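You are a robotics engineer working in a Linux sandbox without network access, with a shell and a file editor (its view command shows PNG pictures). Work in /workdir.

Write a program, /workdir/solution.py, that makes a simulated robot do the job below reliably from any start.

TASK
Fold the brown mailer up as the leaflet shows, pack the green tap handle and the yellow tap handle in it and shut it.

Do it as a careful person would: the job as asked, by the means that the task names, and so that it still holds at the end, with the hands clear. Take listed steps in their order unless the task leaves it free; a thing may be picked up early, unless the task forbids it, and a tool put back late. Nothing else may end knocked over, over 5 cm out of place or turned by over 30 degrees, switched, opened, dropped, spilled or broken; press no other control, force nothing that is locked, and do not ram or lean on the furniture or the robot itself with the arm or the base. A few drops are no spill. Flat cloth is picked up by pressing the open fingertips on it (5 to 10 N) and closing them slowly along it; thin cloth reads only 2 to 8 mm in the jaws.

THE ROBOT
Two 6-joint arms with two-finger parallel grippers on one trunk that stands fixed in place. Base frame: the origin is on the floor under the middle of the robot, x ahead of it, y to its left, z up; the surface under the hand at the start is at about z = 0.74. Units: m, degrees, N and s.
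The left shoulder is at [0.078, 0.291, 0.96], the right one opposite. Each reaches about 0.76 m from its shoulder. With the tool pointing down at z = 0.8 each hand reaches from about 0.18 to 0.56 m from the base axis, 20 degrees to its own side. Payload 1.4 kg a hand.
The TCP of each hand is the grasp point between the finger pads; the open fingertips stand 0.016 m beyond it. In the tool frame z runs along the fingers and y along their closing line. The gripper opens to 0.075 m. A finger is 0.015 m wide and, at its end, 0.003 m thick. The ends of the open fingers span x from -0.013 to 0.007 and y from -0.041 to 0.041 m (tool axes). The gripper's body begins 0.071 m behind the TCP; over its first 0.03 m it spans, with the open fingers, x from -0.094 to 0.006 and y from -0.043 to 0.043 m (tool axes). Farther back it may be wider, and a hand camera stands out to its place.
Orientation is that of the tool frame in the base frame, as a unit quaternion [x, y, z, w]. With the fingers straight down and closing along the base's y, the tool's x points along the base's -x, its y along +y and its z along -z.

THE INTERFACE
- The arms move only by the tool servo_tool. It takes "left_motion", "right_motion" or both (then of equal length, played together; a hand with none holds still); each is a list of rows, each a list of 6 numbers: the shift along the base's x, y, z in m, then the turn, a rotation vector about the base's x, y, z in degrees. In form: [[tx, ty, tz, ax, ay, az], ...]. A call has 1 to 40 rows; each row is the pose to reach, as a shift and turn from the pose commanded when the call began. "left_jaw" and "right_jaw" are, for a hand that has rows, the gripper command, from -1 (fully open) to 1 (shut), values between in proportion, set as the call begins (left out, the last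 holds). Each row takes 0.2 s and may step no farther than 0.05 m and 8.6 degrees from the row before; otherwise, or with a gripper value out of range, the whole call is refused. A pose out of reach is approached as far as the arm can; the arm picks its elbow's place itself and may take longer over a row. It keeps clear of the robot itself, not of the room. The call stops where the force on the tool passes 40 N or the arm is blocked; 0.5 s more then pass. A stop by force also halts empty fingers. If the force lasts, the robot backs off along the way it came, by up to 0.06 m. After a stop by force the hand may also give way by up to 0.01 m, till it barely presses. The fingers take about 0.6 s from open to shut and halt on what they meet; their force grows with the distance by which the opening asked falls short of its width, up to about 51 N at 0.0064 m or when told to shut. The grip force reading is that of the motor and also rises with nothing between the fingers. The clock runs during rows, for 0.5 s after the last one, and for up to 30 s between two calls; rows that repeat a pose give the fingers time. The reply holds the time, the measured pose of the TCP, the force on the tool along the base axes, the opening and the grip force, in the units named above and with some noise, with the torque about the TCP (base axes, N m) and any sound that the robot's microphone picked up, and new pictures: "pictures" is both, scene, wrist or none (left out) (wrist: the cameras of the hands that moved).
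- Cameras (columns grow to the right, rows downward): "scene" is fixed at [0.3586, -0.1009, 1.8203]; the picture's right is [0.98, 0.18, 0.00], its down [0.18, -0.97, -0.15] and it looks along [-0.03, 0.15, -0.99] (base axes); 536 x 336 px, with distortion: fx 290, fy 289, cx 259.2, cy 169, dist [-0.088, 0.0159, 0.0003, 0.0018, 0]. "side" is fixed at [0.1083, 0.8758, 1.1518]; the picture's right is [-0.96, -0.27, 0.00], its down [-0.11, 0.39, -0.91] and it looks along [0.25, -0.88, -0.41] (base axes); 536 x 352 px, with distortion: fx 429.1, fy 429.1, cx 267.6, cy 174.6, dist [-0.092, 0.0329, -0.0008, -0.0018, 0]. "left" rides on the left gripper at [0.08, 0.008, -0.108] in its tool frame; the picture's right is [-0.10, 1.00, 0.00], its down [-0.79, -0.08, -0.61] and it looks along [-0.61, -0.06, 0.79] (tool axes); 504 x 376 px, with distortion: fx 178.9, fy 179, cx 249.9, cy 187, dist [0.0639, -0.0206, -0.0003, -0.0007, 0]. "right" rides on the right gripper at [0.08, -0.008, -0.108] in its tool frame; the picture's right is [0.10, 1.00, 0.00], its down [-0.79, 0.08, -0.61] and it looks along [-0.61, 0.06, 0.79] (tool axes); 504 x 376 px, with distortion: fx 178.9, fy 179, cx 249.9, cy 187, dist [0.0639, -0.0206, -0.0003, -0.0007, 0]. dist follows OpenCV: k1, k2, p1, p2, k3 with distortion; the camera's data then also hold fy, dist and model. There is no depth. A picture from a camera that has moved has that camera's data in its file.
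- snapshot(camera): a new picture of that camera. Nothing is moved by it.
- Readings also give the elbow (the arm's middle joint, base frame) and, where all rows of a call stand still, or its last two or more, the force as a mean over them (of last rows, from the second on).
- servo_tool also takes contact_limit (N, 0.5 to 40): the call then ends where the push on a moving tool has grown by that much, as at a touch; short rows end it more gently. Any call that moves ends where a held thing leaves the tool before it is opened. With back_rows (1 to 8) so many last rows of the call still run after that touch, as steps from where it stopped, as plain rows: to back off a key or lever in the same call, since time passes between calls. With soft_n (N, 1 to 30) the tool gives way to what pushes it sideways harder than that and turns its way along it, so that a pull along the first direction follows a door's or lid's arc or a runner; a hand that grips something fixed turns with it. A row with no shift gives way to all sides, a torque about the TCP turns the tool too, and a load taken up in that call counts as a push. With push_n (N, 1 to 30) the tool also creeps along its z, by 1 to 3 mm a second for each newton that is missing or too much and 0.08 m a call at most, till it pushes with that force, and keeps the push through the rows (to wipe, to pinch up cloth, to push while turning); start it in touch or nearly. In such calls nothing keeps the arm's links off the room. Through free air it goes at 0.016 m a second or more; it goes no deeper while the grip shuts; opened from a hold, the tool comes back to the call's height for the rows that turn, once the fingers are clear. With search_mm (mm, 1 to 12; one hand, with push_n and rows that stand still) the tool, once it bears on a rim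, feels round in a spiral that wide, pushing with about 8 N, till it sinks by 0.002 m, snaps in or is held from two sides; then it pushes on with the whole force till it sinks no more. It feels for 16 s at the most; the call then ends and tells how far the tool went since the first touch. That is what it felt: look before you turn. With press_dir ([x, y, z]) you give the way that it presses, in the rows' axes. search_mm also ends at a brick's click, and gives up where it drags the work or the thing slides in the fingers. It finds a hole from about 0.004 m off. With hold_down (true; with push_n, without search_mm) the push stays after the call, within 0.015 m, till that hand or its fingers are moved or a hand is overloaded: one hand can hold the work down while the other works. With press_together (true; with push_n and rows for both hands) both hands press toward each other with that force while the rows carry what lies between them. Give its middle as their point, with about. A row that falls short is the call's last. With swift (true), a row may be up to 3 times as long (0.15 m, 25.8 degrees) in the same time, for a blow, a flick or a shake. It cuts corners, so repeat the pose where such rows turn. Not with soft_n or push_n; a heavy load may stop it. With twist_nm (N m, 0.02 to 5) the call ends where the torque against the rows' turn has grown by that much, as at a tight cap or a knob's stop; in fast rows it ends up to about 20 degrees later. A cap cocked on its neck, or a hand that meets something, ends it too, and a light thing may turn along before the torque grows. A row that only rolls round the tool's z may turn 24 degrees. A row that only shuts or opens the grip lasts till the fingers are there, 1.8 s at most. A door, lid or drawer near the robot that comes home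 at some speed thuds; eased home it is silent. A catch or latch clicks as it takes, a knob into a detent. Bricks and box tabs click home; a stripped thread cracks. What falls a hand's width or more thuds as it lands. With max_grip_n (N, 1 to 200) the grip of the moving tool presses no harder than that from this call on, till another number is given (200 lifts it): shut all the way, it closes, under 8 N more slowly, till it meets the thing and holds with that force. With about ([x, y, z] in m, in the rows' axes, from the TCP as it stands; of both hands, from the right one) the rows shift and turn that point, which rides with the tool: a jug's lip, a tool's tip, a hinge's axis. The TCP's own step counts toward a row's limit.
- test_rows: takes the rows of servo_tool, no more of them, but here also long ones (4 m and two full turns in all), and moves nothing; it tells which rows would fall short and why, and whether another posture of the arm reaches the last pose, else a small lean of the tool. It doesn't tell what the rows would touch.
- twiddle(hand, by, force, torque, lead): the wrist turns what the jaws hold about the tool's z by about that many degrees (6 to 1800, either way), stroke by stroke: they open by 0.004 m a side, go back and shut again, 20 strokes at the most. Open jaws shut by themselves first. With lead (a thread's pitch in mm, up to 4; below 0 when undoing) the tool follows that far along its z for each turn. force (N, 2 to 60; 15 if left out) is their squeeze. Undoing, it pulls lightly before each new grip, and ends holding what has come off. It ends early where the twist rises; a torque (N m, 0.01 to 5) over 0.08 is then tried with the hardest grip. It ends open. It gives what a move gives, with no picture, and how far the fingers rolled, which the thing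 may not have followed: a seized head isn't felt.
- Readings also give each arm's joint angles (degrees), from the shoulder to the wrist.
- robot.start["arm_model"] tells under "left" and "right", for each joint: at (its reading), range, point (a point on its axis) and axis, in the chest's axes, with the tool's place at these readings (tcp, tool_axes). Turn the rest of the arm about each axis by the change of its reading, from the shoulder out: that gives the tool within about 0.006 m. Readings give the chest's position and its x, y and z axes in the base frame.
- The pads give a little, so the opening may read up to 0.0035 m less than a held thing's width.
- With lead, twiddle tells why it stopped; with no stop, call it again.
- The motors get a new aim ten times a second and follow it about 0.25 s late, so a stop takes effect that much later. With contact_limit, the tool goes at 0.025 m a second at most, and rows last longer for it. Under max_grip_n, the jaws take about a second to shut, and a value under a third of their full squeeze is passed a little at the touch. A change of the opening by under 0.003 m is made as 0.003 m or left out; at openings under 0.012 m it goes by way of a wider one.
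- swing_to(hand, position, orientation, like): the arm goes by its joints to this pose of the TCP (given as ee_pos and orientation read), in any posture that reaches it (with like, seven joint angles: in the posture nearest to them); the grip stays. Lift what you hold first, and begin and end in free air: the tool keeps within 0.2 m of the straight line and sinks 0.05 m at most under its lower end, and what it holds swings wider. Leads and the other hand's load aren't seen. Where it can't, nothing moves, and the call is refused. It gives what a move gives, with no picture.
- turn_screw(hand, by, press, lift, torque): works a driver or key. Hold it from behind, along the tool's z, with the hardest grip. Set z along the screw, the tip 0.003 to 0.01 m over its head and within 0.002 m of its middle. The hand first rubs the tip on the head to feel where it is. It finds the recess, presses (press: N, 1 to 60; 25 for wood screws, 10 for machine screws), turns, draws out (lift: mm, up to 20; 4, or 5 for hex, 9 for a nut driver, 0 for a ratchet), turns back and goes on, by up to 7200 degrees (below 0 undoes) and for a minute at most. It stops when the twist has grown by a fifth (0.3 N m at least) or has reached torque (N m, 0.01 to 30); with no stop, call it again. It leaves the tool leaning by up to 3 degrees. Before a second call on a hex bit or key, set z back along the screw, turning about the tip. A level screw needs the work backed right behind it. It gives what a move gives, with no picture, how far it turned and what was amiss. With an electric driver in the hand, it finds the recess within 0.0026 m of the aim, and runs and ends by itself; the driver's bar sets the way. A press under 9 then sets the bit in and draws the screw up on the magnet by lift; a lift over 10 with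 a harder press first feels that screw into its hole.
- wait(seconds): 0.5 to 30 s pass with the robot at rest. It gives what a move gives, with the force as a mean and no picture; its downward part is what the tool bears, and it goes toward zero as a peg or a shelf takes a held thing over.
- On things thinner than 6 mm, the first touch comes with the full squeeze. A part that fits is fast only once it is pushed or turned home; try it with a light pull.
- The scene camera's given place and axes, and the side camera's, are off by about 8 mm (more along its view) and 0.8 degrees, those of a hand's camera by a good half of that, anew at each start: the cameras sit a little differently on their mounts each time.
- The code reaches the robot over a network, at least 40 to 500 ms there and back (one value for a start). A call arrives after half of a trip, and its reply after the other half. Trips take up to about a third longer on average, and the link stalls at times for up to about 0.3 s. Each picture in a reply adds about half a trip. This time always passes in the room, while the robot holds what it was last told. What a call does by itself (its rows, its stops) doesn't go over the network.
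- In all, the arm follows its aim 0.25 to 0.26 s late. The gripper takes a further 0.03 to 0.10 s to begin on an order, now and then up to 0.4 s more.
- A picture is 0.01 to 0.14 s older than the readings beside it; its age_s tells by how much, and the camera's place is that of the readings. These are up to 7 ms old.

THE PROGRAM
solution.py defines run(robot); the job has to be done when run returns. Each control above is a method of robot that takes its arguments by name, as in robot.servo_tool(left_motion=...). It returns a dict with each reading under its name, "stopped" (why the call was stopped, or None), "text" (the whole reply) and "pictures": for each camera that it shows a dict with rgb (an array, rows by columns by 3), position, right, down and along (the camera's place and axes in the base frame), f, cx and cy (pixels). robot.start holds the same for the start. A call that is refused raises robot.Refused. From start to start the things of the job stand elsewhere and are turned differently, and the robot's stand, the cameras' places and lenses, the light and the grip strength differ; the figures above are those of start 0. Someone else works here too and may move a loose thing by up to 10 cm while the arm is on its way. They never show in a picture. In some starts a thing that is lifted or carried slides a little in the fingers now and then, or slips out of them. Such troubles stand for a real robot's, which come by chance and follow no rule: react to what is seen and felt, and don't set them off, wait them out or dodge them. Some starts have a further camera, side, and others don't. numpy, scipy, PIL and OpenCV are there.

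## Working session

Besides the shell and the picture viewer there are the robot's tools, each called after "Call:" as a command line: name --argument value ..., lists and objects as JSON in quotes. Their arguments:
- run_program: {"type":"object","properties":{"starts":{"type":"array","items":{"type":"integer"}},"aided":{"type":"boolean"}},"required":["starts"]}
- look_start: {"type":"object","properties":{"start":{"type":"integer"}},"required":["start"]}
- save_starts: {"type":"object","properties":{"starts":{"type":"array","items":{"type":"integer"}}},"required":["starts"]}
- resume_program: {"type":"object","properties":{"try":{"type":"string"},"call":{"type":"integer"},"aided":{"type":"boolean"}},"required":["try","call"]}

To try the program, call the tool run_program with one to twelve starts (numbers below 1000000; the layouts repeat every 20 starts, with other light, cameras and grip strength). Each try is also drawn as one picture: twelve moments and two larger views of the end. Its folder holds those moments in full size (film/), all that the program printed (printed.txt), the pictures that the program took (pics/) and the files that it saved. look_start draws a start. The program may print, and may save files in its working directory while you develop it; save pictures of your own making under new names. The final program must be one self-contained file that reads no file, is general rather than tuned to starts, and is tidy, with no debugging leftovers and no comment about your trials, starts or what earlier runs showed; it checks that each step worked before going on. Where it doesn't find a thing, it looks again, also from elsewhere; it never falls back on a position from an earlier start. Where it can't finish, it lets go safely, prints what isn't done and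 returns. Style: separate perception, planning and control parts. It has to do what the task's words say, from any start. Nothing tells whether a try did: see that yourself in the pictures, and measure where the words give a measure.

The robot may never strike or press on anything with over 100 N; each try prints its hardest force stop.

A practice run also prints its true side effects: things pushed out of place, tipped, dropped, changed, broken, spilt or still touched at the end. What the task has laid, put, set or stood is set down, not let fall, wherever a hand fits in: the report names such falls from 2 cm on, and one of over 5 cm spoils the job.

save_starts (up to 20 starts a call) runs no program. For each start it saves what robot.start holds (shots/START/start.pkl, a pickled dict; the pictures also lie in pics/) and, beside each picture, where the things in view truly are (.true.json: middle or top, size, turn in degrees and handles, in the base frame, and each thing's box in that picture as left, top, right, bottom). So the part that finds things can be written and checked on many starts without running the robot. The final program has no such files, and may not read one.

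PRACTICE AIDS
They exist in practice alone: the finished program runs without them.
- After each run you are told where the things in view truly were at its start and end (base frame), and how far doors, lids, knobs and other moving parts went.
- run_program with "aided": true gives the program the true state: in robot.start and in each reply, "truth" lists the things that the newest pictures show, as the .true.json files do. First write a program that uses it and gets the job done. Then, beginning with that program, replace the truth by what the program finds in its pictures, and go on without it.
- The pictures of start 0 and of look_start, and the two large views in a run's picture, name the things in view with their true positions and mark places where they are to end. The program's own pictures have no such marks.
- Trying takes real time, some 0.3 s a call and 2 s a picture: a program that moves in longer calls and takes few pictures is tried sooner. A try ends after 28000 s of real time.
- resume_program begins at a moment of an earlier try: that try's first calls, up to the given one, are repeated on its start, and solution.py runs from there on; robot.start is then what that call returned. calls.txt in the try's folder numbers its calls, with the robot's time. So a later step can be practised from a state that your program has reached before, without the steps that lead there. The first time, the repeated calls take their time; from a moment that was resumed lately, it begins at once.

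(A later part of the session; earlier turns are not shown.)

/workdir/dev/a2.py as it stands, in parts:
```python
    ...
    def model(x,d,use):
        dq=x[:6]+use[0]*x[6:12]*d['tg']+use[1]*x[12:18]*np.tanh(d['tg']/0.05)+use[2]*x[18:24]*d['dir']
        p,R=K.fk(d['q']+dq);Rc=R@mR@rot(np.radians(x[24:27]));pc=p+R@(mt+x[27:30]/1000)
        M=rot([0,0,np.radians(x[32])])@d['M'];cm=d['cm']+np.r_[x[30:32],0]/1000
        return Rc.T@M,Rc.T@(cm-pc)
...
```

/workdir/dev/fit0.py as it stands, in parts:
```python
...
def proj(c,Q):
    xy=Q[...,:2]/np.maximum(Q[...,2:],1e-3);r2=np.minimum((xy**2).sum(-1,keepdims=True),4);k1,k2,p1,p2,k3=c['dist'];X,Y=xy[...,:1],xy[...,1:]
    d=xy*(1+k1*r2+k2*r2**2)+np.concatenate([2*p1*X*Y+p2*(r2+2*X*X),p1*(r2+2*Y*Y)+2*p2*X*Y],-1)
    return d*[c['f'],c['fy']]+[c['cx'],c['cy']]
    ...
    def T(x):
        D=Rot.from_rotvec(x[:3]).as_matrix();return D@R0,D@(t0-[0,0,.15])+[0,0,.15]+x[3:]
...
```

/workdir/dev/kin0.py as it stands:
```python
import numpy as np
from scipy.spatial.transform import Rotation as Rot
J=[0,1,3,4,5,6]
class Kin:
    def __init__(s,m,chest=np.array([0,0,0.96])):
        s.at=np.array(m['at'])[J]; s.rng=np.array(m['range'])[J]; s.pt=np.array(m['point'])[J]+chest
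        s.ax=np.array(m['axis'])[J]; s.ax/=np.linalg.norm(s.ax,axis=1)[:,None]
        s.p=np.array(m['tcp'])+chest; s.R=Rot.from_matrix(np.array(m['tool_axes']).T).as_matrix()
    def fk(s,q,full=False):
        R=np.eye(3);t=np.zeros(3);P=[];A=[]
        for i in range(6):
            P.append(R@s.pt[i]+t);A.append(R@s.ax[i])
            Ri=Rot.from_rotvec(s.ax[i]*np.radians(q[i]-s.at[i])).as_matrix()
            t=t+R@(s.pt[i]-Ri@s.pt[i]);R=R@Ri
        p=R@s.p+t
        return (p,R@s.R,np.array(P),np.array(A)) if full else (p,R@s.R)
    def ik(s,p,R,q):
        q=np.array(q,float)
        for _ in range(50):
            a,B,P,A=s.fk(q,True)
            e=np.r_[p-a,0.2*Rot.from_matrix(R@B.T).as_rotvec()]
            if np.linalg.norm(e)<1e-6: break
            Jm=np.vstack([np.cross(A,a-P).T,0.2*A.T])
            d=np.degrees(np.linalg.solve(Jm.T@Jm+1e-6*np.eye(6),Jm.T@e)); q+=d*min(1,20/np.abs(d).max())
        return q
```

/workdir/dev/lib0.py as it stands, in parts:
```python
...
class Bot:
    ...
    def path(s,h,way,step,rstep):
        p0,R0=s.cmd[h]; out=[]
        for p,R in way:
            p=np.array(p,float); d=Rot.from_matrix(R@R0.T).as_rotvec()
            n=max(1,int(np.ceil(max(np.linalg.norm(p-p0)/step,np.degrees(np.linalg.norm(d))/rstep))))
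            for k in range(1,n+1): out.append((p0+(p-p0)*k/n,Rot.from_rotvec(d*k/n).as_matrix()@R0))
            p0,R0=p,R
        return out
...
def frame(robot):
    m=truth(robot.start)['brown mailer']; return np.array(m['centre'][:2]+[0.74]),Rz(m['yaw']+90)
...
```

```bash
cd /workdir; cat > dev/a3.py <<'E'
from fit0 import *
for run,st,h in(('012_start4',4,'right'),('009_start2',2,'right'),('011_start3',3,'left')):
    s=pickle.load(open(f'shots/{st}/start.pkl','rb'));L=pickle.load(open(f'runs/{run}/log.pkl','rb'))
    K=Kin(s['arm_model'][h]);qp=K.at;E=[];Dq=[]
    for r in L:
        if not r['args'] or h+'_motion' not in r['args']: continue
        q=np.array(r[h+'_joint angles'])[J]; qc=K.ik(*r['cmd'][h],q)
        if r[h+'_ee_pos'][2]>0.775: 
            m=np.array(r['args'][h+'_motion']);E.append(q-qc);Dq.append(qc-qp)
        qp=qc
    E=np.array(E);Dq=np.array(Dq);print(run)
    for j in range(6):
        a=E[Dq[:,j]>3,j];b=E[Dq[:,j]<-3,j];print('  ',j,'pos',len(a),np.round([np.median(a),np.std(a)],2),'neg',len(b),np.round([np.median(b),np.std(b)],2))
out=[]
for st in range(0,6):
    s=pickle.load(open(f'shots/{st}/start.pkl','rb'));row=[]
    for h in('left','right'):
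        c=s['pictures'][h];p=np.array(s[h+'_ee_pos']);R=Rot.from_quat(s[h+'_orientation']).as_matrix();Rc=np.stack([c['right'],c['down'],c['along']])
        print(st,h,R.T@(c['position']-p)*1000,R.T@c['along'],c['f'],c['cx'],c['cy'],c['rgb'].shape,c['dist'][:2])
E
python3 dev/a3.py 2>/dev/null; python3 - <<'E'
import sys;sys.path.insert(0,'/workdir/dev')
from fit0 import *
rows=[]
for st in (2,5,12):
    s=pickle.load(open(f'/workdir/shots/{st}/start.pkl','rb'));row=[]
    for h in('left','right'):
        c=s['pictures'][h];p=np.array(s[h+'_ee_pos']);R=Rot.from_quat(s[h+'_orientation']).as_matrix();Rc=np.stack([c['right'],c['down'],c['along']])
        x0,y0=int(c['cx'])-150,int(c['cy'])-45
        im=cv2.resize((255*(c['rgb']/255.)**0.6).astype(np.uint8)[y0:y0+140,x0:x0+300],None,fx=3,fy=3,interpolation=cv2.INTER_CUBIC)
        for sg in(1,-1):
          for line in([(7,37.5,16),(7,37.5,-58)],[(7,37.5,16),(7,39.5,16),(7,42.5,0),(7,45,-10),(7,61.5,-58)],[(7,37.5,16),(-4,37.5,16),(-19,37.5,0),(-50,37.5,-30),(-95,37.5,-50)]):
            Q=(np.array(line)*[1,sg,1]/1000@R.T+p-c['position'])@Rc.T;uv=(proj(c,Q)-[x0,y0]+.5)*3
            cv2.polylines(im,[np.int32(uv)],False,(255,0,0))
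        row.append(im)
    rows.append(np.hstack(row))
cv2.imwrite('/workdir/v/s.png',np.vstack(rows)[...,::-1])
E
```

```text
012_start4
   0 pos 10 [0.06 0.28] neg 12 [0.38 0.2 ]
   1 pos 13 [-2.15  0.63] neg 10 [0.77 0.74]
   2 pos 9 [-0.07  0.51] neg 11 [1.55 1.01]
   3 pos 13 [-0.55  1.  ] neg 10 [1.1  0.71]
   4 pos 12 [-1.05  0.23] neg 10 [1.   0.23]
   5 pos 13 [-0.93  0.56] neg 11 [0.67 0.33]
009_start2
   0 pos 3 [-0.12  0.07] neg 4 [0.16 0.08]
   1 pos 5 [-1.06  0.26] neg 3 [1.65 1.24]
   2 pos 4 [0.25 1.06] neg 4 [1.08 0.62]
   3 pos 4 [-0.94  0.29] neg 4 [0.63 0.99]
   4 pos 0 [nan nan] neg 0 [nan nan]
   5 pos 2 [-0.95  0.02] neg 6 [0.94 0.69]
011_start3
   0 pos 7 [-0.44  0.13] neg 4 [0.41 0.07]
   1 pos 5 [-0.95  0.12] neg 7 [1.41 0.21]
   2 pos 6 [-0.88  0.22] neg 5 [0.84 0.19]
   3 pos 5 [-0.72  0.3 ] neg 6 [0.87 0.43]
   4 pos 3 [-1.09  0.38] neg 1 [0.65 0.  ]
   5 pos 6 [-0.6   0.26] neg 5 [0.75 0.74]
0 left [  80.24    7.52 -108.31] [-0.61 -0.06  0.79] 178.9 249.9 187.0 (376, 504, 3) [ 0.06 -0.02]
0 right [  79.9    -8.27 -108.44] [-0.61  0.06  0.79] 178.9 249.9 187.0 (376, 504, 3) [ 0.06 -0.02]
1 left [  79.37    8.04 -108.25] [-0.61 -0.06  0.79] 178.9 249.9 187.0 (376, 504, 3) [ 0.06 -0.02]
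1 right [  79.4    -7.61 -107.95] [-0.61  0.06  0.79] 178.9 249.9 187.0 (376, 504, 3) [ 0.06 -0.02]
2 left [  80.76    7.63 -108.31] [-0.61 -0.06  0.79] 178.9 249.9 187.0 (376, 504, 3) [ 0.06 -0.02]
2 right [  80.02   -8.4  -108.12] [-0.61  0.06  0.79] 178.9 249.9 187.0 (376, 504, 3) [ 0.06 -0.02]
3 left [  78.9     7.59 -108.22] [-0.61 -0.06  0.79] 178.9 249.9 187.0 (376, 504, 3) [ 0.06 -0.02]
3 right [  79.35   -7.48 -108.07] [-0.61  0.06  0.79] 178.9 249.9 187.0 (376, 504, 3) [ 0.06 -0.02]
4 left [  79.35    8.19 -108.3 ] [-0.61 -0.06  0.79] 178.9 249.9 187.0 (376, 504, 3) [ 0.06 -0.02]
4 right [  79.66   -7.82 -108.22] [-0.61  0.06  0.79] 178.9 249.9 187.0 (376, 504, 3) [ 0.06 -0.02]
5 left [  78.98    7.57 -108.16] [-0.61 -0.06  0.79] 178.9 249.9 187.0 (376, 504, 3) [ 0.06 -0.02]
5 right [  79.24   -7.55 -108.29] [-0.61  0.06  0.79] 178.9 249.9 187.0 (376, 504, 3) [ 0.06 -0.02]
```

View /workdir/v/s.png

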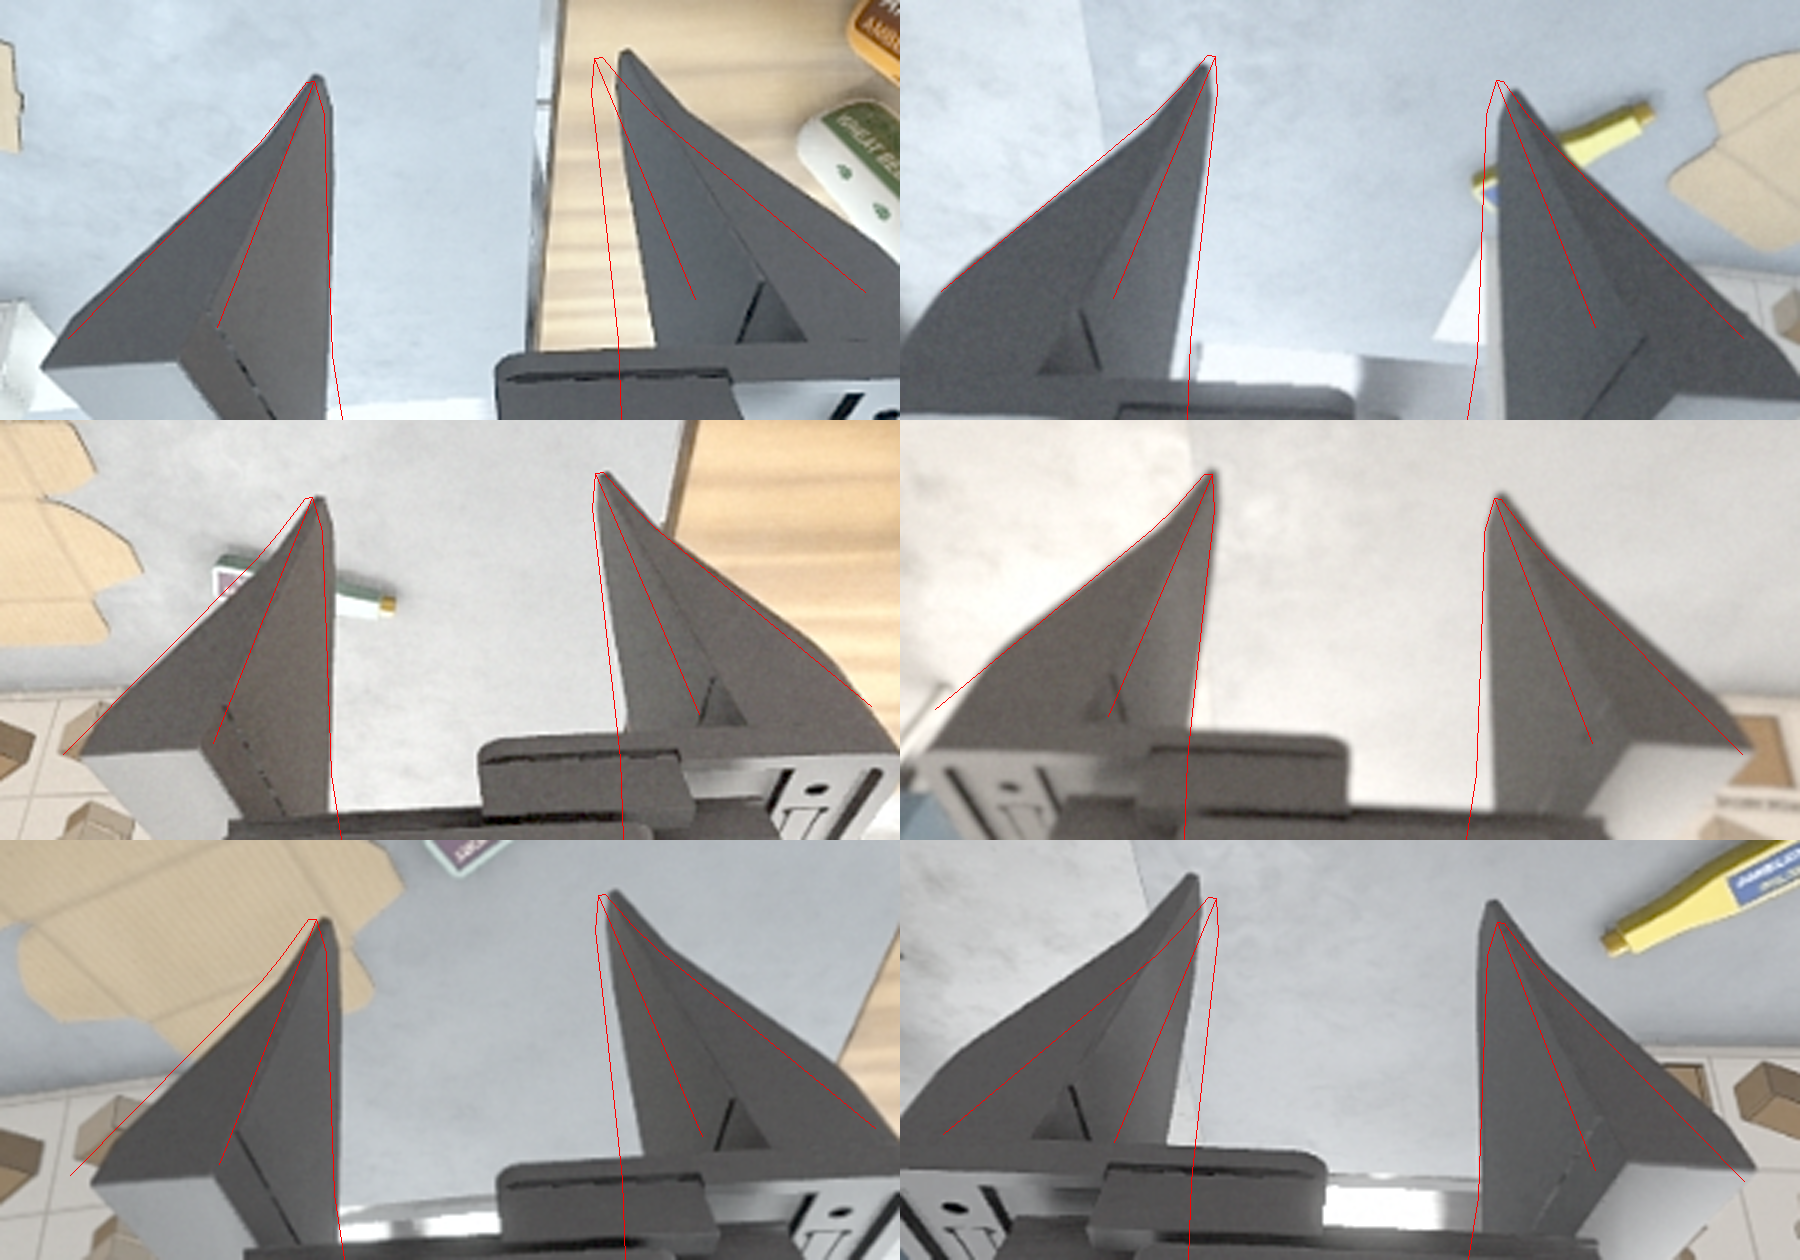

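```bash
mkdir -p /workdir/src; cd /workdir; cat > src/10_geometry.py <<'E'
import cv2
import numpy as np
from scipy.ndimage import gaussian_filter1d, map_coordinates
from scipy.optimize import least_squares


class Trouble(Exception):
    """A step cannot be done or did not work."""


# ======================================================================================
# Geometry: lengths in mm, angles in degrees, poses as 4 x 4 matrices
# ======================================================================================

HANDS = ("left", "right")
SIDE = {"left": 1, "right": -1}
OTHER = {"left": "right", "right": "left"}
TABLE_Z = 740.0


def sin(angle):
    return np.sin(np.radians(angle))


def cos(angle):
    return np.cos(np.radians(angle))


def wrap(angle):
    return (angle + 180.0) % 360.0 - 180.0


def unit(v):
    v = np.asarray(v, float)
    return v / (np.linalg.norm(v, axis=-1, keepdims=True) + 1e-12)


def rotation(vector):
    """Rotation matrix of a rotation vector."""
    return cv2.Rodrigues(np.radians(np.asarray(vector, float)))[0]


def rotation_vector(matrix):
    m = matrix[:3, :3]
    v = np.array([m[2, 1] - m[1, 2], m[0, 2] - m[2, 0], m[1, 0] - m[0, 1]]) / 2
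    s, c = np.linalg.norm(v), (np.trace(m) - 1) / 2
    if c < -0.99:
        return np.degrees(cv2.Rodrigues(np.ascontiguousarray(m))[0].ravel())
    return np.degrees(v * (np.arctan2(s, c) / s if s > 1e-9 else 1.0))


def pose(matrix=None, position=(0, 0, 0)):
    t = np.eye(4)
    if matrix is not None:
        t[:3, :3] = matrix
    t[:3, 3] = position
    return t


def planar(x, y, yaw, z=TABLE_Z):
    return pose(rotation([0, 0, yaw]), (x, y, z))


def yaw_of(t):
    return np.degrees(np.arctan2(t[1, 0], t[0, 0]))


def turn_about(point, vector):
    r = rotation(vector)
    return pose(r, point - r @ point)


def inverse(t):
    return pose(t[:3, :3].T, -t[:3, :3].T @ t[:3, 3])


def carry(t, points):
    return np.asarray(points, float) @ t[:3, :3].T + t[:3, 3]


def axes(z, x):
    """Tool axes with the fingers along z and the flat side of the fingers toward x."""
    z = unit(z)
    x = unit(np.asarray(x, float) - z * np.dot(x, z))
    return np.stack([x, np.cross(z, x), z], axis=1)


# ======================================================================================
# The mailer. Its frame: origin on the table under the middle of the floor panel,
# x toward the lid, y along the long side, z up.
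# ======================================================================================

CARD = 3.0
FRONT_X, BACK_X, LID_X, TUCK_X, BLANK_END = -51.5, 51.5, 112.6, 212.2, 266.5
EAR_Y, WING_Y, OUTER_Y, TOP_Y, INNER_Y, RIM_Y = 99.9, 91.9, 103.3, 164.3, 171.1, 230.0
FRONT_EDGE = -113.0
CUT, FOLD = True, False


def mirrored(half):
    """Outline (x, y, is the edge to the next corner cut) of a panel from its half with y >= 0."""
    back = [(x, -y, half[i - 1][2]) for i, (x, y, _) in enumerate(half)][::-1]
    return half + back[:-1] + [(half[0][0], -half[0][1], half[-1][2])] if half[0][1] else half + back[:-1]


def mailer_panels():
    """name: (parent, point on the crease, axis of the crease, outline), parents first."""
    def whole(half, closing):
        back = [(x, -y, half[i - 1][2] if i else closing) for i, (x, y, _) in enumerate(half)]
        return half + back[::-1]

    panels = {
        "floor": (None, None, None, whole([(FRONT_X, OUTER_Y, FOLD), (BACK_X, OUTER_Y, FOLD)], FOLD)),
        "front": ("floor", (FRONT_X, 0), (0, 1), whole(
            [(-102.5, 2, CUT), (-104, 5.5, CUT), (-107.5, 9.3, CUT), (FRONT_EDGE, 11, CUT),
             (FRONT_EDGE, EAR_Y, FOLD), (FRONT_X, EAR_Y, FOLD)], CUT)),
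        "back": ("floor", (BACK_X, 0), (0, -1), whole([(BACK_X, EAR_Y, FOLD), (LID_X, EAR_Y, FOLD)], FOLD)),
        "lid": ("back", (LID_X, 0), (0, -1), whole([(LID_X, WING_Y, FOLD), (TUCK_X, WING_Y, FOLD)], FOLD)),
        "tuck": ("lid", (TUCK_X, 0), (0, -1), whole(
            [(TUCK_X, 88.5, CUT), (248, 88.5, CUT), (256, 85, CUT), (263, 78, CUT), (BLANK_END, 68, CUT)], FOLD)),
    }
    sided = {
        "front ear": ("front", EAR_Y, [(-111.5, EAR_Y, CUT), (-111, 123, CUT), (-96, 146, CUT), (-58, 146, CUT),
                                       (-55, 143, CUT), (-55, EAR_Y, FOLD)]),
        "back ear": ("back", EAR_Y, [(55, EAR_Y, CUT), (55, 143, CUT), (58, 146, CUT), (95, 146, CUT),
                                     (109.5, 124, CUT), (110.5, EAR_Y, FOLD)]),
        "wing": ("lid", WING_Y, [(115, WING_Y, CUT), (116, 101, CUT), (120, 112, CUT), (127, 122, CUT),
                                 (137, 131, CUT), (147, 138, CUT), (157, 144, CUT), (187, 144, CUT),
                                 (205.5, WING_Y, FOLD)]),
        "outer": ("floor", OUTER_Y, [(-52.5, OUTER_Y, CUT), (-52.5, TOP_Y, FOLD), (52.5, TOP_Y, CUT),
                                     (52.5, OUTER_Y, FOLD)]),
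        "top": ("outer", TOP_Y, [(-48.5, TOP_Y, CUT), (-48.3, INNER_Y, FOLD), (48.3, INNER_Y, CUT),
                                 (48.5, TOP_Y, FOLD)]),
        "inner": ("top", INNER_Y, [(-48.3, INNER_Y, CUT), (-46, RIM_Y, CUT), (-10, RIM_Y, CUT), (-9, 233.5, CUT),
                                   (9, 233.5, CUT), (10, RIM_Y, CUT), (46, RIM_Y, CUT), (48.3, INNER_Y, FOLD)]),
    }
    for hand, s in SIDE.items():
        for name, (parent, y, outline) in sided.items():
            parent = parent if parent in panels else f"{hand} {parent}"
            panels[f"{hand} {name}"] = (parent, (0, s * y), (s, 0), [(u, s * v, cut) for u, v, cut in outline])
    return panels


PANELS = mailer_panels()


def panel_poses(folds):
    """Where each panel is in the mailer's frame, as a move from its place in the flat blank."""
    poses = {}
    for name, (parent, point, axis, _) in PANELS.items():
        if parent is None:
            poses[name] = np.eye(4)
        else:
            poses[name] = poses[parent] @ turn_about(np.array([*point, CARD / 2]),
                                                     np.array([*axis, 0.0]) * folds.get(name, 0.0))
    return poses


E
python3 - <<'E'
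import re
s=open('/workdir/src/10_geometry.py').read()
a=s.index('def mirrored');b=s.index('def mailer_panels')
open('/workdir/src/10_geometry.py','w').write(s[:a]+s[b:])
E
cat > src/20_kinematics.py <<'E'
# ======================================================================================
# Kinematics
# ======================================================================================

JOINTS = [0, 1, 3, 4, 5, 6]
TIP_Z = 16.0
JAW_SPAN = 75.0


class Chain:
    """An arm's kinematics, from the model that the robot gives of itself."""

    def __init__(self, model, chest):
        self.rest = np.array(model["at"])[JOINTS]
        self.limits = np.array(model["range"])[JOINTS]
        self.points = carry(chest, np.array(model["point"])[JOINTS] * 1000)
        self.axes = unit(np.array(model["axis"])[JOINTS]) @ chest[:3, :3].T
        x, _, z = model["tool_axes"]
        self.tool = chest @ pose(axes(z, x), np.array(model["tcp"]) * 1000)

    def joints(self, q):
        """The tool's pose, and a point on each joint's axis and that axis."""
        r, t = np.eye(3), np.zeros(3)
        points, directions = np.empty((6, 3)), np.empty((6, 3))
        for i in range(6):
            points[i], directions[i] = r @ self.points[i] + t, r @ self.axes[i]
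            r = r @ rotation(self.axes[i] * (q[i] - self.rest[i]))
            t = points[i] - r @ self.points[i]
        return pose(r, t) @ self.tool, points, directions

    def forward(self, q):
        return self.joints(q)[0]

    def jacobian(self, q, point=(0, 0, 0)):
        """Shift (mm) of a point of the tool and turn (radians) for a radian of each joint."""
        tool, points, directions = self.joints(q)
        return tool, np.vstack([np.cross(directions, carry(tool, point) - points).T, directions.T])

    def solve(self, target, seed):
        """Joint angles near the seed that give this pose, or None."""
        q = np.array(seed, float)
        weight = np.array([1, 1, 1, 200, 200, 200.0])
        for _ in range(40):
            tool, jacobian = self.jacobian(q)
            error = weight * np.r_[target[:3, 3] - tool[:3, 3],
                                   np.radians(rotation_vector(target[:3, :3] @ tool[:3, :3].T))]
            if np.abs(error).max() < 0.01:
                return q
            a = jacobian * weight[:, None]
            step = np.degrees(np.linalg.solve(a.T @ a + np.eye(6), a.T @ error))
            q += step * min(1.0, 20.0 / np.abs(step).max())
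        return None

    def margin(self, q):
        """Degrees that are left to the nearest joint limit."""
        return min((q - self.limits[:, 0]).min(), (self.limits[:, 1] - q).min())


E
cat > src/30_perception.py <<'E'
# ======================================================================================
# Perception
# ======================================================================================

class View:
    """One picture, with its lens and the pose (camera to base frame) at which it is taken to be."""

    def __init__(self, name, picture):
        self.name = name
        self.rgb = np.asarray(picture["rgb"], np.float32)
        self.focal = np.array([picture["f"], picture.get("fy", picture["f"])])
        self.centre = np.array([picture["cx"], picture["cy"]])
        self.dist = np.array(picture.get("dist", np.zeros(5)), float)
        self.given = pose(axes(picture["along"], picture["right"]), np.array(picture["position"]) * 1000)
        self.pose = self.given
        self.grey = self.rgb.mean(axis=2)
        self.warmth = self.rgb[..., 0] - self.rgb[..., 2]
        self.joints = None
        self.opening = None

    def pixels(self, local):
        """Pixels of points given in the camera's frame."""
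        xy = local[..., :2] / np.maximum(local[..., 2:], 1.0)
        x, y = xy[..., 0], xy[..., 1]
        r2 = np.minimum(x * x + y * y, 3.5)
        k1, k2, p1, p2, k3 = self.dist
        bent = xy * (1 + r2 * (k1 + r2 * (k2 + r2 * k3)))[..., None]
        bent += np.stack([2 * p1 * x * y + p2 * (r2 + 2 * x * x), p1 * (r2 + 2 * y * y) + 2 * p2 * x * y], -1)
        return bent * self.focal + self.centre

    def project(self, points):
        return self.pixels(carry(inverse(self.pose), points))

    def on_plane(self, pixels, z):
        """Where the rays through these pixels meet a level plane."""
        matrix = np.array([[self.focal[0], 0, self.centre[0]], [0, self.focal[1], self.centre[1]], [0, 0, 1]])
        xy = cv2.undistortPoints(np.asarray(pixels, float).reshape(-1, 1, 2), matrix, self.dist)[:, 0]
        rays = np.c_[xy, np.ones(len(xy))] @ self.pose[:3, :3].T
        return self.pose[:3, 3] + rays * ((z - self.pose[2, 3]) / rays[:, 2])[:, None]


def sample(image, pixels):
    return map_coordinates(image, [pixels[..., 1], pixels[..., 0]], order=1, cval=np.nan)


def strongest(response, offsets):
    """Offset, to a fraction of a step, and height of the peak in each row."""
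    response = np.nan_to_num(response)
    rows = np.arange(len(response))
    k = response[:, 1:-1].argmax(axis=1) + 1
    a, b, c = response[rows, k - 1], response[rows, k], response[rows, k + 1]
    shift = np.clip(0.5 * (a - c) / np.minimum(a - 2 * b + c, -1e-9), -1, 1)
    return offsets[k] + shift * (offsets[1] - offsets[0]), b, k


def image_normals(view, local, along, outward):
    """Pixels of edge points given in the camera's frame, and the edges' outward normals there."""
    uv = view.pixels(local)
    normals = unit((view.pixels(local + along) - uv)[:, ::-1] * [1, -1])
    return uv, normals * np.sign(((view.pixels(local + outward) - uv) * normals).sum(axis=1))[:, None]


def blank_outline(spacing=4.0):
    """Points on the top face's outline of the flat blank, with outward normals; slits are left out."""
    points, normals = [], []
    for _, _, _, outline in PANELS.values():
        corners = np.array([c[:2] for c in outline], float)
        turn = np.sign(cv2.contourArea(corners.astype(np.float32), oriented=True))
        for a, b, (_, _, cut) in zip(corners, np.roll(corners, -1, axis=0), outline):
            length = np.linalg.norm(b - a)
            if cut and length > 5:
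                count = max(1, int(length / spacing))
                points += [a + (b - a) * (k + 0.5) / count for k in range(count)]
                normals += [turn * np.array([b[1] - a[1], a[0] - b[0]]) / length] * count
    points, normals = np.array(points), np.array(normals)
    free = ~on_blank(points + 4.5 * normals)
    return np.c_[points[free], np.full(free.sum(), CARD)], np.c_[normals[free], np.zeros(free.sum())]


def blank_mask():
    """The flat blank at a pixel a mm, its origin at MASK_ORIGIN."""
    mask = np.zeros((2 * MASK_ORIGIN, 2 * MASK_ORIGIN), np.uint8)
    for _, _, _, outline in PANELS.values():
        cv2.fillPoly(mask, [np.int32(np.round([np.add(c[:2], MASK_ORIGIN) for c in outline]))], 1)
    return mask


def on_blank(points):
    ij = np.clip(np.round(points[..., :2]).astype(int) + MASK_ORIGIN, 0, 2 * MASK_ORIGIN - 1)
    return BLANK_MASK[ij[..., 1], ij[..., 0]] > 0


MASK_ORIGIN = 320
BLANK_MASK = blank_mask()
OUTLINE, OUTLINE_NORMALS = blank_outline()


def find_outline(view, blank_to_camera, reach):
    """Where the card's colour ends near each point of the flat blank's outline: points, pixels, normals."""
    local, turn = carry(blank_to_camera, OUTLINE), blank_to_camera[:3, :3].T
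    uv, normals = image_normals(view, local, np.cross(OUTLINE_NORMALS, [0, 0, 1]) @ turn, OUTLINE_NORMALS @ turn)
    offsets = np.arange(-reach - 4, reach + 4.01, 0.5)
    line = uv[:, None] + normals[:, None] * offsets[:, None]
    warmth, grey = sample(view.warmth, line), sample(view.grey, line)
    fall = -gaussian_filter1d(np.nan_to_num(warmth), 2, axis=1, order=1)[:, 7:-7]
    offset, strength, k = strongest(fall, offsets[7:-7])
    rows = np.arange(len(uv))
    inside, outside = grey[rows, k], grey[rows, k + 14]
    good = (strength > 0.016 * inside) & (outside > 0.55 * inside) & np.isfinite(grey).all(axis=1) & (local[:, 2] > 30)
    if view.joints is not None:
        good &= uv[:, 1] < view.centre[1] + 70
    return OUTLINE[good], (uv + normals * offset[:, None])[good], normals[good]


def align_blank(view, blank_to_camera):
    """The flat blank's pose in a camera's frame, from a guess; with the edge points that it rests on."""
    pivot = np.array([0, 0, 150.0])
    x = np.zeros(6)

    def moved(x):
        return pose(None, x[3:]) @ turn_about(pivot, x[:3]) @ blank_to_camera

    for reach in (20, 14, 8, 4, 2, 2):
        points, pixels, normals = find_outline(view, moved(x), reach)
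        fit = least_squares(lambda x: np.r_[((view.pixels(carry(moved(x), points)) - pixels) * normals).sum(axis=1),
                                            x[:3] / 12, x[3:] / 33], x, loss="cauchy", f_scale=reach / 6)
        x = fit.x
    near = np.abs(fit.fun[:-6]) < 0.8
    return moved(x), (points[near], pixels[near], normals[near])


FINGER_EDGES = (((7, 2.1, 13), (7, 4.9, 0), (0, 1, 0)), ((7, 4.9, 0), (7, 7.3, -9), (0, 1, 0)),
                ((7, 8.5, -13), (7, 19.0, -42), (0, 1, 0)), ((-5, 0, 14), (-34, 0, -14), (0, -1, 0)))


def finger_edges(opening):
    """Points, directions and outward normals of the fingers' outlines as the hand's camera sees them."""
    points, along, outward = [], [], []
    for s in (1, -1):
        flip = np.array([1, s, 1])
        for a, b, out in FINGER_EDGES:
            a, b = ((np.array(p) + [0, opening / 2, 0]) * flip for p in (a, b))
            for share in np.linspace(0.05, 0.95, 8):
                points.append(a + (b - a) * share)
                along.append(unit(b - a))
                outward.append(np.array(out) * flip)
    return np.array(points), np.array(along), np.array(outward, float)


def find_fingers(views, mount):
    """Outline of the open fingers in a hand's pictures: points of the tool, pixels, normals."""
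    view = views[0]
    bright = np.log(np.max([v.rgb.max(axis=2) for v in views], axis=0) + 10)
    points, along, outward = finger_edges(np.median([v.opening for v in views]))
    shift = np.zeros(3)
    for reach in (12, 8, 4, 2):
        to_camera = inverse(pose(None, shift) @ mount)
        turn = to_camera[:3, :3].T
        uv, normals = image_normals(view, carry(to_camera, points), along @ turn, outward @ turn)
        offsets = np.arange(-reach - 3, reach + 3.01, 0.5)
        profile = np.exp(sample(bright, uv[:, None] + normals[:, None] * offsets[:, None]))
        offset, _, _ = strongest(gaussian_filter1d(profile, 2, axis=1, order=1)[:, 5:-5], offsets[5:-5])
        pixels = uv + normals * offset[:, None]
        fit = least_squares(lambda x: np.r_[((view.pixels(carry(inverse(pose(None, x) @ mount), points)) - pixels)
                                             * normals).sum(axis=1), x / 10], shift, loss="cauchy", f_scale=reach / 5)
        shift = fit.x
    return shift, (points, pixels, normals), fit.fun[:-3]


E
cat > dev/a4.py <<'E'
import pickle,glob
exec(''.join(open(f).read() for f in sorted(glob.glob('/workdir/src/[123]*.py'))))
np.set_printoptions(precision=2,suppress=True,linewidth=200)
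R=[];Sh=[]
for st in range(20):
    s=pickle.load(open(f'/workdir/shots/{st}/start.pkl','rb'))
    for h in HANDS:
        v=View(h,s['pictures'][h]);v.opening=75
        from scipy.spatial.transform import Rotation as Rot
        T=pose(Rot.from_quat(s[h+'_orientation']).as_matrix(),np.array(s[h+'_ee_pos'])*1000)
        m=inverse(T)@v.given
        sh,_,res=find_fingers([v],m);R.append(res);Sh.append(np.r_[sh,m[:3,3]*[1,SIDE[h],1],m[:3,0]*[SIDE[h],1,SIDE[h]]*100,m[:3,2]*[1,SIDE[h],1]*100])
R=np.array(R);Sh=np.array(Sh)
print(Sh.mean(0),Sh.std(0));print(np.median(R[0::2],0).reshape(8,8));print(np.median(R[1::2],0).reshape(8,8)[[0,3,4,7]]);print(np.median(np.abs(R-np.median(R,0))));print(Sh[8:10,:3])
E
python3 dev/a4.py
```

```text
[  -0.45   -0.04    2.14   79.78    7.84 -108.24   -9.74   99.52    0.01  -60.9    -5.97   79.09] [4.08 2.7  3.91 0.44 0.36 0.14 0.1  0.01 0.1  0.1  0.09 0.08]
[[-0.5  -0.41 -0.36 -0.32 -0.25 -0.13 -0.09 -0.04]
 [ 0.03  0.16  0.3   0.38  0.52  0.66  0.83  0.94]
 [ 0.61  0.5   0.27 -0.05 -0.27 -0.47 -0.76 -1.15]
 [-0.79 -0.62 -0.51 -0.32  0.08  0.39  0.8   1.23]
 [-0.53 -0.47 -0.43 -0.34 -0.26 -0.18 -0.14 -0.06]
 [-0.02  0.12  0.25  0.38  0.5   0.58  0.68  0.8 ]
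 [ 0.68  0.49  0.33  0.14 -0.08 -0.38 -0.56 -0.89]
 [-0.51 -0.39 -0.26 -0.1   0.28  0.7   1.11  1.56]]
[[-0.39 -0.31 -0.29 -0.23 -0.21 -0.13 -0.08 -0.01]
 [-0.8  -0.69 -0.49 -0.27  0.12  0.5   0.97  1.48]
 [-0.61 -0.56 -0.49 -0.41 -0.32 -0.24 -0.16 -0.06]
 [-0.48 -0.34 -0.28 -0.08  0.17  0.65  1.03  1.44]]
0.10116260522917317
[[ 4.31 -2.34  2.45]
 [-1.95  0.65  0.12]]
```

```bash
cd /workdir; ls; ls dev src runs; cat src/10_geometry.py src/20_kinematics.py
```

```text
dev
pics
runs
shots
solution.py
src
start0
tab.py
v
dev:
a1.py
a2.py
a3.py
a4.py
cal4.pkl
e1.py
e2.py
e3.py
e4.py
fit0.py
grid.py
kin0.py
lib0.py
rect.py
sheet.py

runs:
002_start0
003_start0
004_start0
005_start3
006_start3
007_start3
008_start3
009_start2
010_start3
011_start3
012_start4

src:
10_geometry.py
20_kinematics.py
30_perception.py
import cv2
import numpy as np
from scipy.ndimage import gaussian_filter1d, map_coordinates
from scipy.optimize import least_squares


class Trouble(Exception):
    """A step cannot be done or did not work."""


# ======================================================================================
# Geometry: lengths in mm, angles in degrees, poses as 4 x 4 matrices
# ======================================================================================

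HANDS = ("left", "right")
SIDE = {"left": 1, "right": -1}
OTHER = {"left": "right", "right": "left"}
TABLE_Z = 740.0


def sin(angle):
    return np.sin(np.radians(angle))


def cos(angle):
    return np.cos(np.radians(angle))


def wrap(angle):
    return (angle + 180.0) % 360.0 - 180.0


def unit(v):
    v = np.asarray(v, float)
    return v / (np.linalg.norm(v, axis=-1, keepdims=True) + 1e-12)


def rotation(vector):
    """Rotation matrix of a rotation vector."""
    return cv2.Rodrigues(np.radians(np.asarray(vector, float)))[0]


def rotation_vector(matrix):
    m = matrix[:3, :3]
    v = np.array([m[2, 1] - m[1, 2], m[0, 2] - m[2, 0], m[1, 0] - m[0, 1]]) / 2
    s, c = np.linalg.norm(v), (np.trace(m) - 1) / 2
    if c < -0.99:
        return np.degrees(cv2.Rodrigues(np.ascontiguousarray(m))[0].ravel())
    return np.degrees(v * (np.arctan2(s, c) / s if s > 1e-9 else 1.0))


def pose(matrix=None, position=(0, 0, 0)):
    t = np.eye(4)
    if matrix is not None:
        t[:3, :3] = matrix
    t[:3, 3] = position
    return t


def planar(x, y, yaw, z=TABLE_Z):
    return pose(rotation([0, 0, yaw]), (x, y, z))


def yaw_of(t):
    return np.degrees(np.arctan2(t[1, 0], t[0, 0]))


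def turn_about(point, vector):
    r = rotation(vector)
    return pose(r, point - r @ point)


def inverse(t):
    return pose(t[:3, :3].T, -t[:3, :3].T @ t[:3, 3])


def carry(t, points):
    return np.asarray(points, float) @ t[:3, :3].T + t[:3, 3]


def axes(z, x):
    """Tool axes with the fingers along z and the flat side of the fingers toward x."""
    z = unit(z)
    x = unit(np.asarray(x, float) - z * np.dot(x, z))
    return np.stack([x, np.cross(z, x), z], axis=1)


# ======================================================================================
# The mailer. Its frame: origin on the table under the middle of the floor panel,
# x toward the lid, y along the long side, z up.
# ======================================================================================

CARD = 3.0
FRONT_X, BACK_X, LID_X, TUCK_X, BLANK_END = -51.5, 51.5, 112.6, 212.2, 266.5
EAR_Y, WING_Y, OUTER_Y, TOP_Y, INNER_Y, RIM_Y = 99.9, 91.9, 103.3, 164.3, 171.1, 230.0
FRONT_EDGE = -113.0
CUT, FOLD = True, False


def mailer_panels():
    """name: (parent, point on the crease, axis of the crease, outline), parents first."""
    def whole(half, closing):
        back = [(x, -y, half[i - 1][2] if i else closing) for i, (x, y, _) in enumerate(half)]
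        return half + back[::-1]

    panels = {
        "floor": (None, None, None, whole([(FRONT_X, OUTER_Y, FOLD), (BACK_X, OUTER_Y, FOLD)], FOLD)),
        "front": ("floor", (FRONT_X, 0), (0, 1), whole(
            [(-102.5, 2, CUT), (-104, 5.5, CUT), (-107.5, 9.3, CUT), (FRONT_EDGE, 11, CUT),
             (FRONT_EDGE, EAR_Y, FOLD), (FRONT_X, EAR_Y, FOLD)], CUT)),
        "back": ("floor", (BACK_X, 0), (0, -1), whole([(BACK_X, EAR_Y, FOLD), (LID_X, EAR_Y, FOLD)], FOLD)),
        "lid": ("back", (LID_X, 0), (0, -1), whole([(LID_X, WING_Y, FOLD), (TUCK_X, WING_Y, FOLD)], FOLD)),
        "tuck": ("lid", (TUCK_X, 0), (0, -1), whole(
            [(TUCK_X, 88.5, CUT), (248, 88.5, CUT), (256, 85, CUT), (263, 78, CUT), (BLANK_END, 68, CUT)], FOLD)),
    }
    sided = {
        "front ear": ("front", EAR_Y, [(-111.5, EAR_Y, CUT), (-111, 123, CUT), (-96, 146, CUT), (-58, 146, CUT),
                                       (-55, 143, CUT), (-55, EAR_Y, FOLD)]),
        "back ear": ("back", EAR_Y, [(55, EAR_Y, CUT), (55, 143, CUT), (58, 146, CUT), (95, 146, CUT),
                                     (109.5, 124, CUT), (110.5, EAR_Y, FOLD)]),
        "wing": ("lid", WING_Y, [(115, WING_Y, CUT), (116, 101, CUT), (120, 112, CUT), (127, 122, CUT),
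                                 (137, 131, CUT), (147, 138, CUT), (157, 144, CUT), (187, 144, CUT),
                                 (205.5, WING_Y, FOLD)]),
        "outer": ("floor", OUTER_Y, [(-52.5, OUTER_Y, CUT), (-52.5, TOP_Y, FOLD), (52.5, TOP_Y, CUT),
                                     (52.5, OUTER_Y, FOLD)]),
        "top": ("outer", TOP_Y, [(-48.5, TOP_Y, CUT), (-48.3, INNER_Y, FOLD), (48.3, INNER_Y, CUT),
                                 (48.5, TOP_Y, FOLD)]),
        "inner": ("top", INNER_Y, [(-48.3, INNER_Y, CUT), (-46, RIM_Y, CUT), (-10, RIM_Y, CUT), (-9, 233.5, CUT),
                                   (9, 233.5, CUT), (10, RIM_Y, CUT), (46, RIM_Y, CUT), (48.3, INNER_Y, FOLD)]),
    }
    for hand, s in SIDE.items():
        for name, (parent, y, outline) in sided.items():
            parent = parent if parent in panels else f"{hand} {parent}"
            panels[f"{hand} {name}"] = (parent, (0, s * y), (s, 0), [(u, s * v, cut) for u, v, cut in outline])
    return panels


PANELS = mailer_panels()


def panel_poses(folds):
    """Where each panel is in the mailer's frame, as a move from its place in the flat blank."""
    poses = {}
    for name, (parent, point, axis, _) in PANELS.items():
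        if parent is None:
            poses[name] = np.eye(4)
        else:
            poses[name] = poses[parent] @ turn_about(np.array([*point, CARD / 2]),
                                                     np.array([*axis, 0.0]) * folds.get(name, 0.0))
    return poses


# ======================================================================================
# Kinematics
# ======================================================================================

JOINTS = [0, 1, 3, 4, 5, 6]
TIP_Z = 16.0
JAW_SPAN = 75.0


class Chain:
    """An arm's kinematics, from the model that the robot gives of itself."""

    def __init__(self, model, chest):
        self.rest = np.array(model["at"])[JOINTS]
        self.limits = np.array(model["range"])[JOINTS]
        self.points = carry(chest, np.array(model["point"])[JOINTS] * 1000)
        self.axes = unit(np.array(model["axis"])[JOINTS]) @ chest[:3, :3].T
        x, _, z = model["tool_axes"]
        self.tool = chest @ pose(axes(z, x), np.array(model["tcp"]) * 1000)

    def joints(self, q):
        """The tool's pose, and a point on each joint's axis and that axis."""
        r, t = np.eye(3), np.zeros(3)
        points, directions = np.empty((6, 3)), np.empty((6, 3))
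        for i in range(6):
            points[i], directions[i] = r @ self.points[i] + t, r @ self.axes[i]
            r = r @ rotation(self.axes[i] * (q[i] - self.rest[i]))
            t = points[i] - r @ self.points[i]
        return pose(r, t) @ self.tool, points, directions

    def forward(self, q):
        return self.joints(q)[0]

    def jacobian(self, q, point=(0, 0, 0)):
        """Shift (mm) of a point of the tool and turn (radians) for a radian of each joint."""
        tool, points, directions = self.joints(q)
        return tool, np.vstack([np.cross(directions, carry(tool, point) - points).T, directions.T])

    def solve(self, target, seed):
        """Joint angles near the seed that give this pose, or None."""
        q = np.array(seed, float)
        weight = np.array([1, 1, 1, 200, 200, 200.0])
        for _ in range(40):
            tool, jacobian = self.jacobian(q)
            error = weight * np.r_[target[:3, 3] - tool[:3, 3],
                                   np.radians(rotation_vector(target[:3, :3] @ tool[:3, :3].T))]
            if np.abs(error).max() < 0.01:
                return q
            a = jacobian * weight[:, None]
            step = np.degrees(np.linalg.solve(a.T @ a + np.eye(6), a.T @ error))
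            q += step * min(1.0, 20.0 / np.abs(step).max())
        return None

    def margin(self, q):
        """Degrees that are left to the nearest joint limit."""
        return min((q - self.limits[:, 0]).min(), (self.limits[:, 1] - q).min())
```

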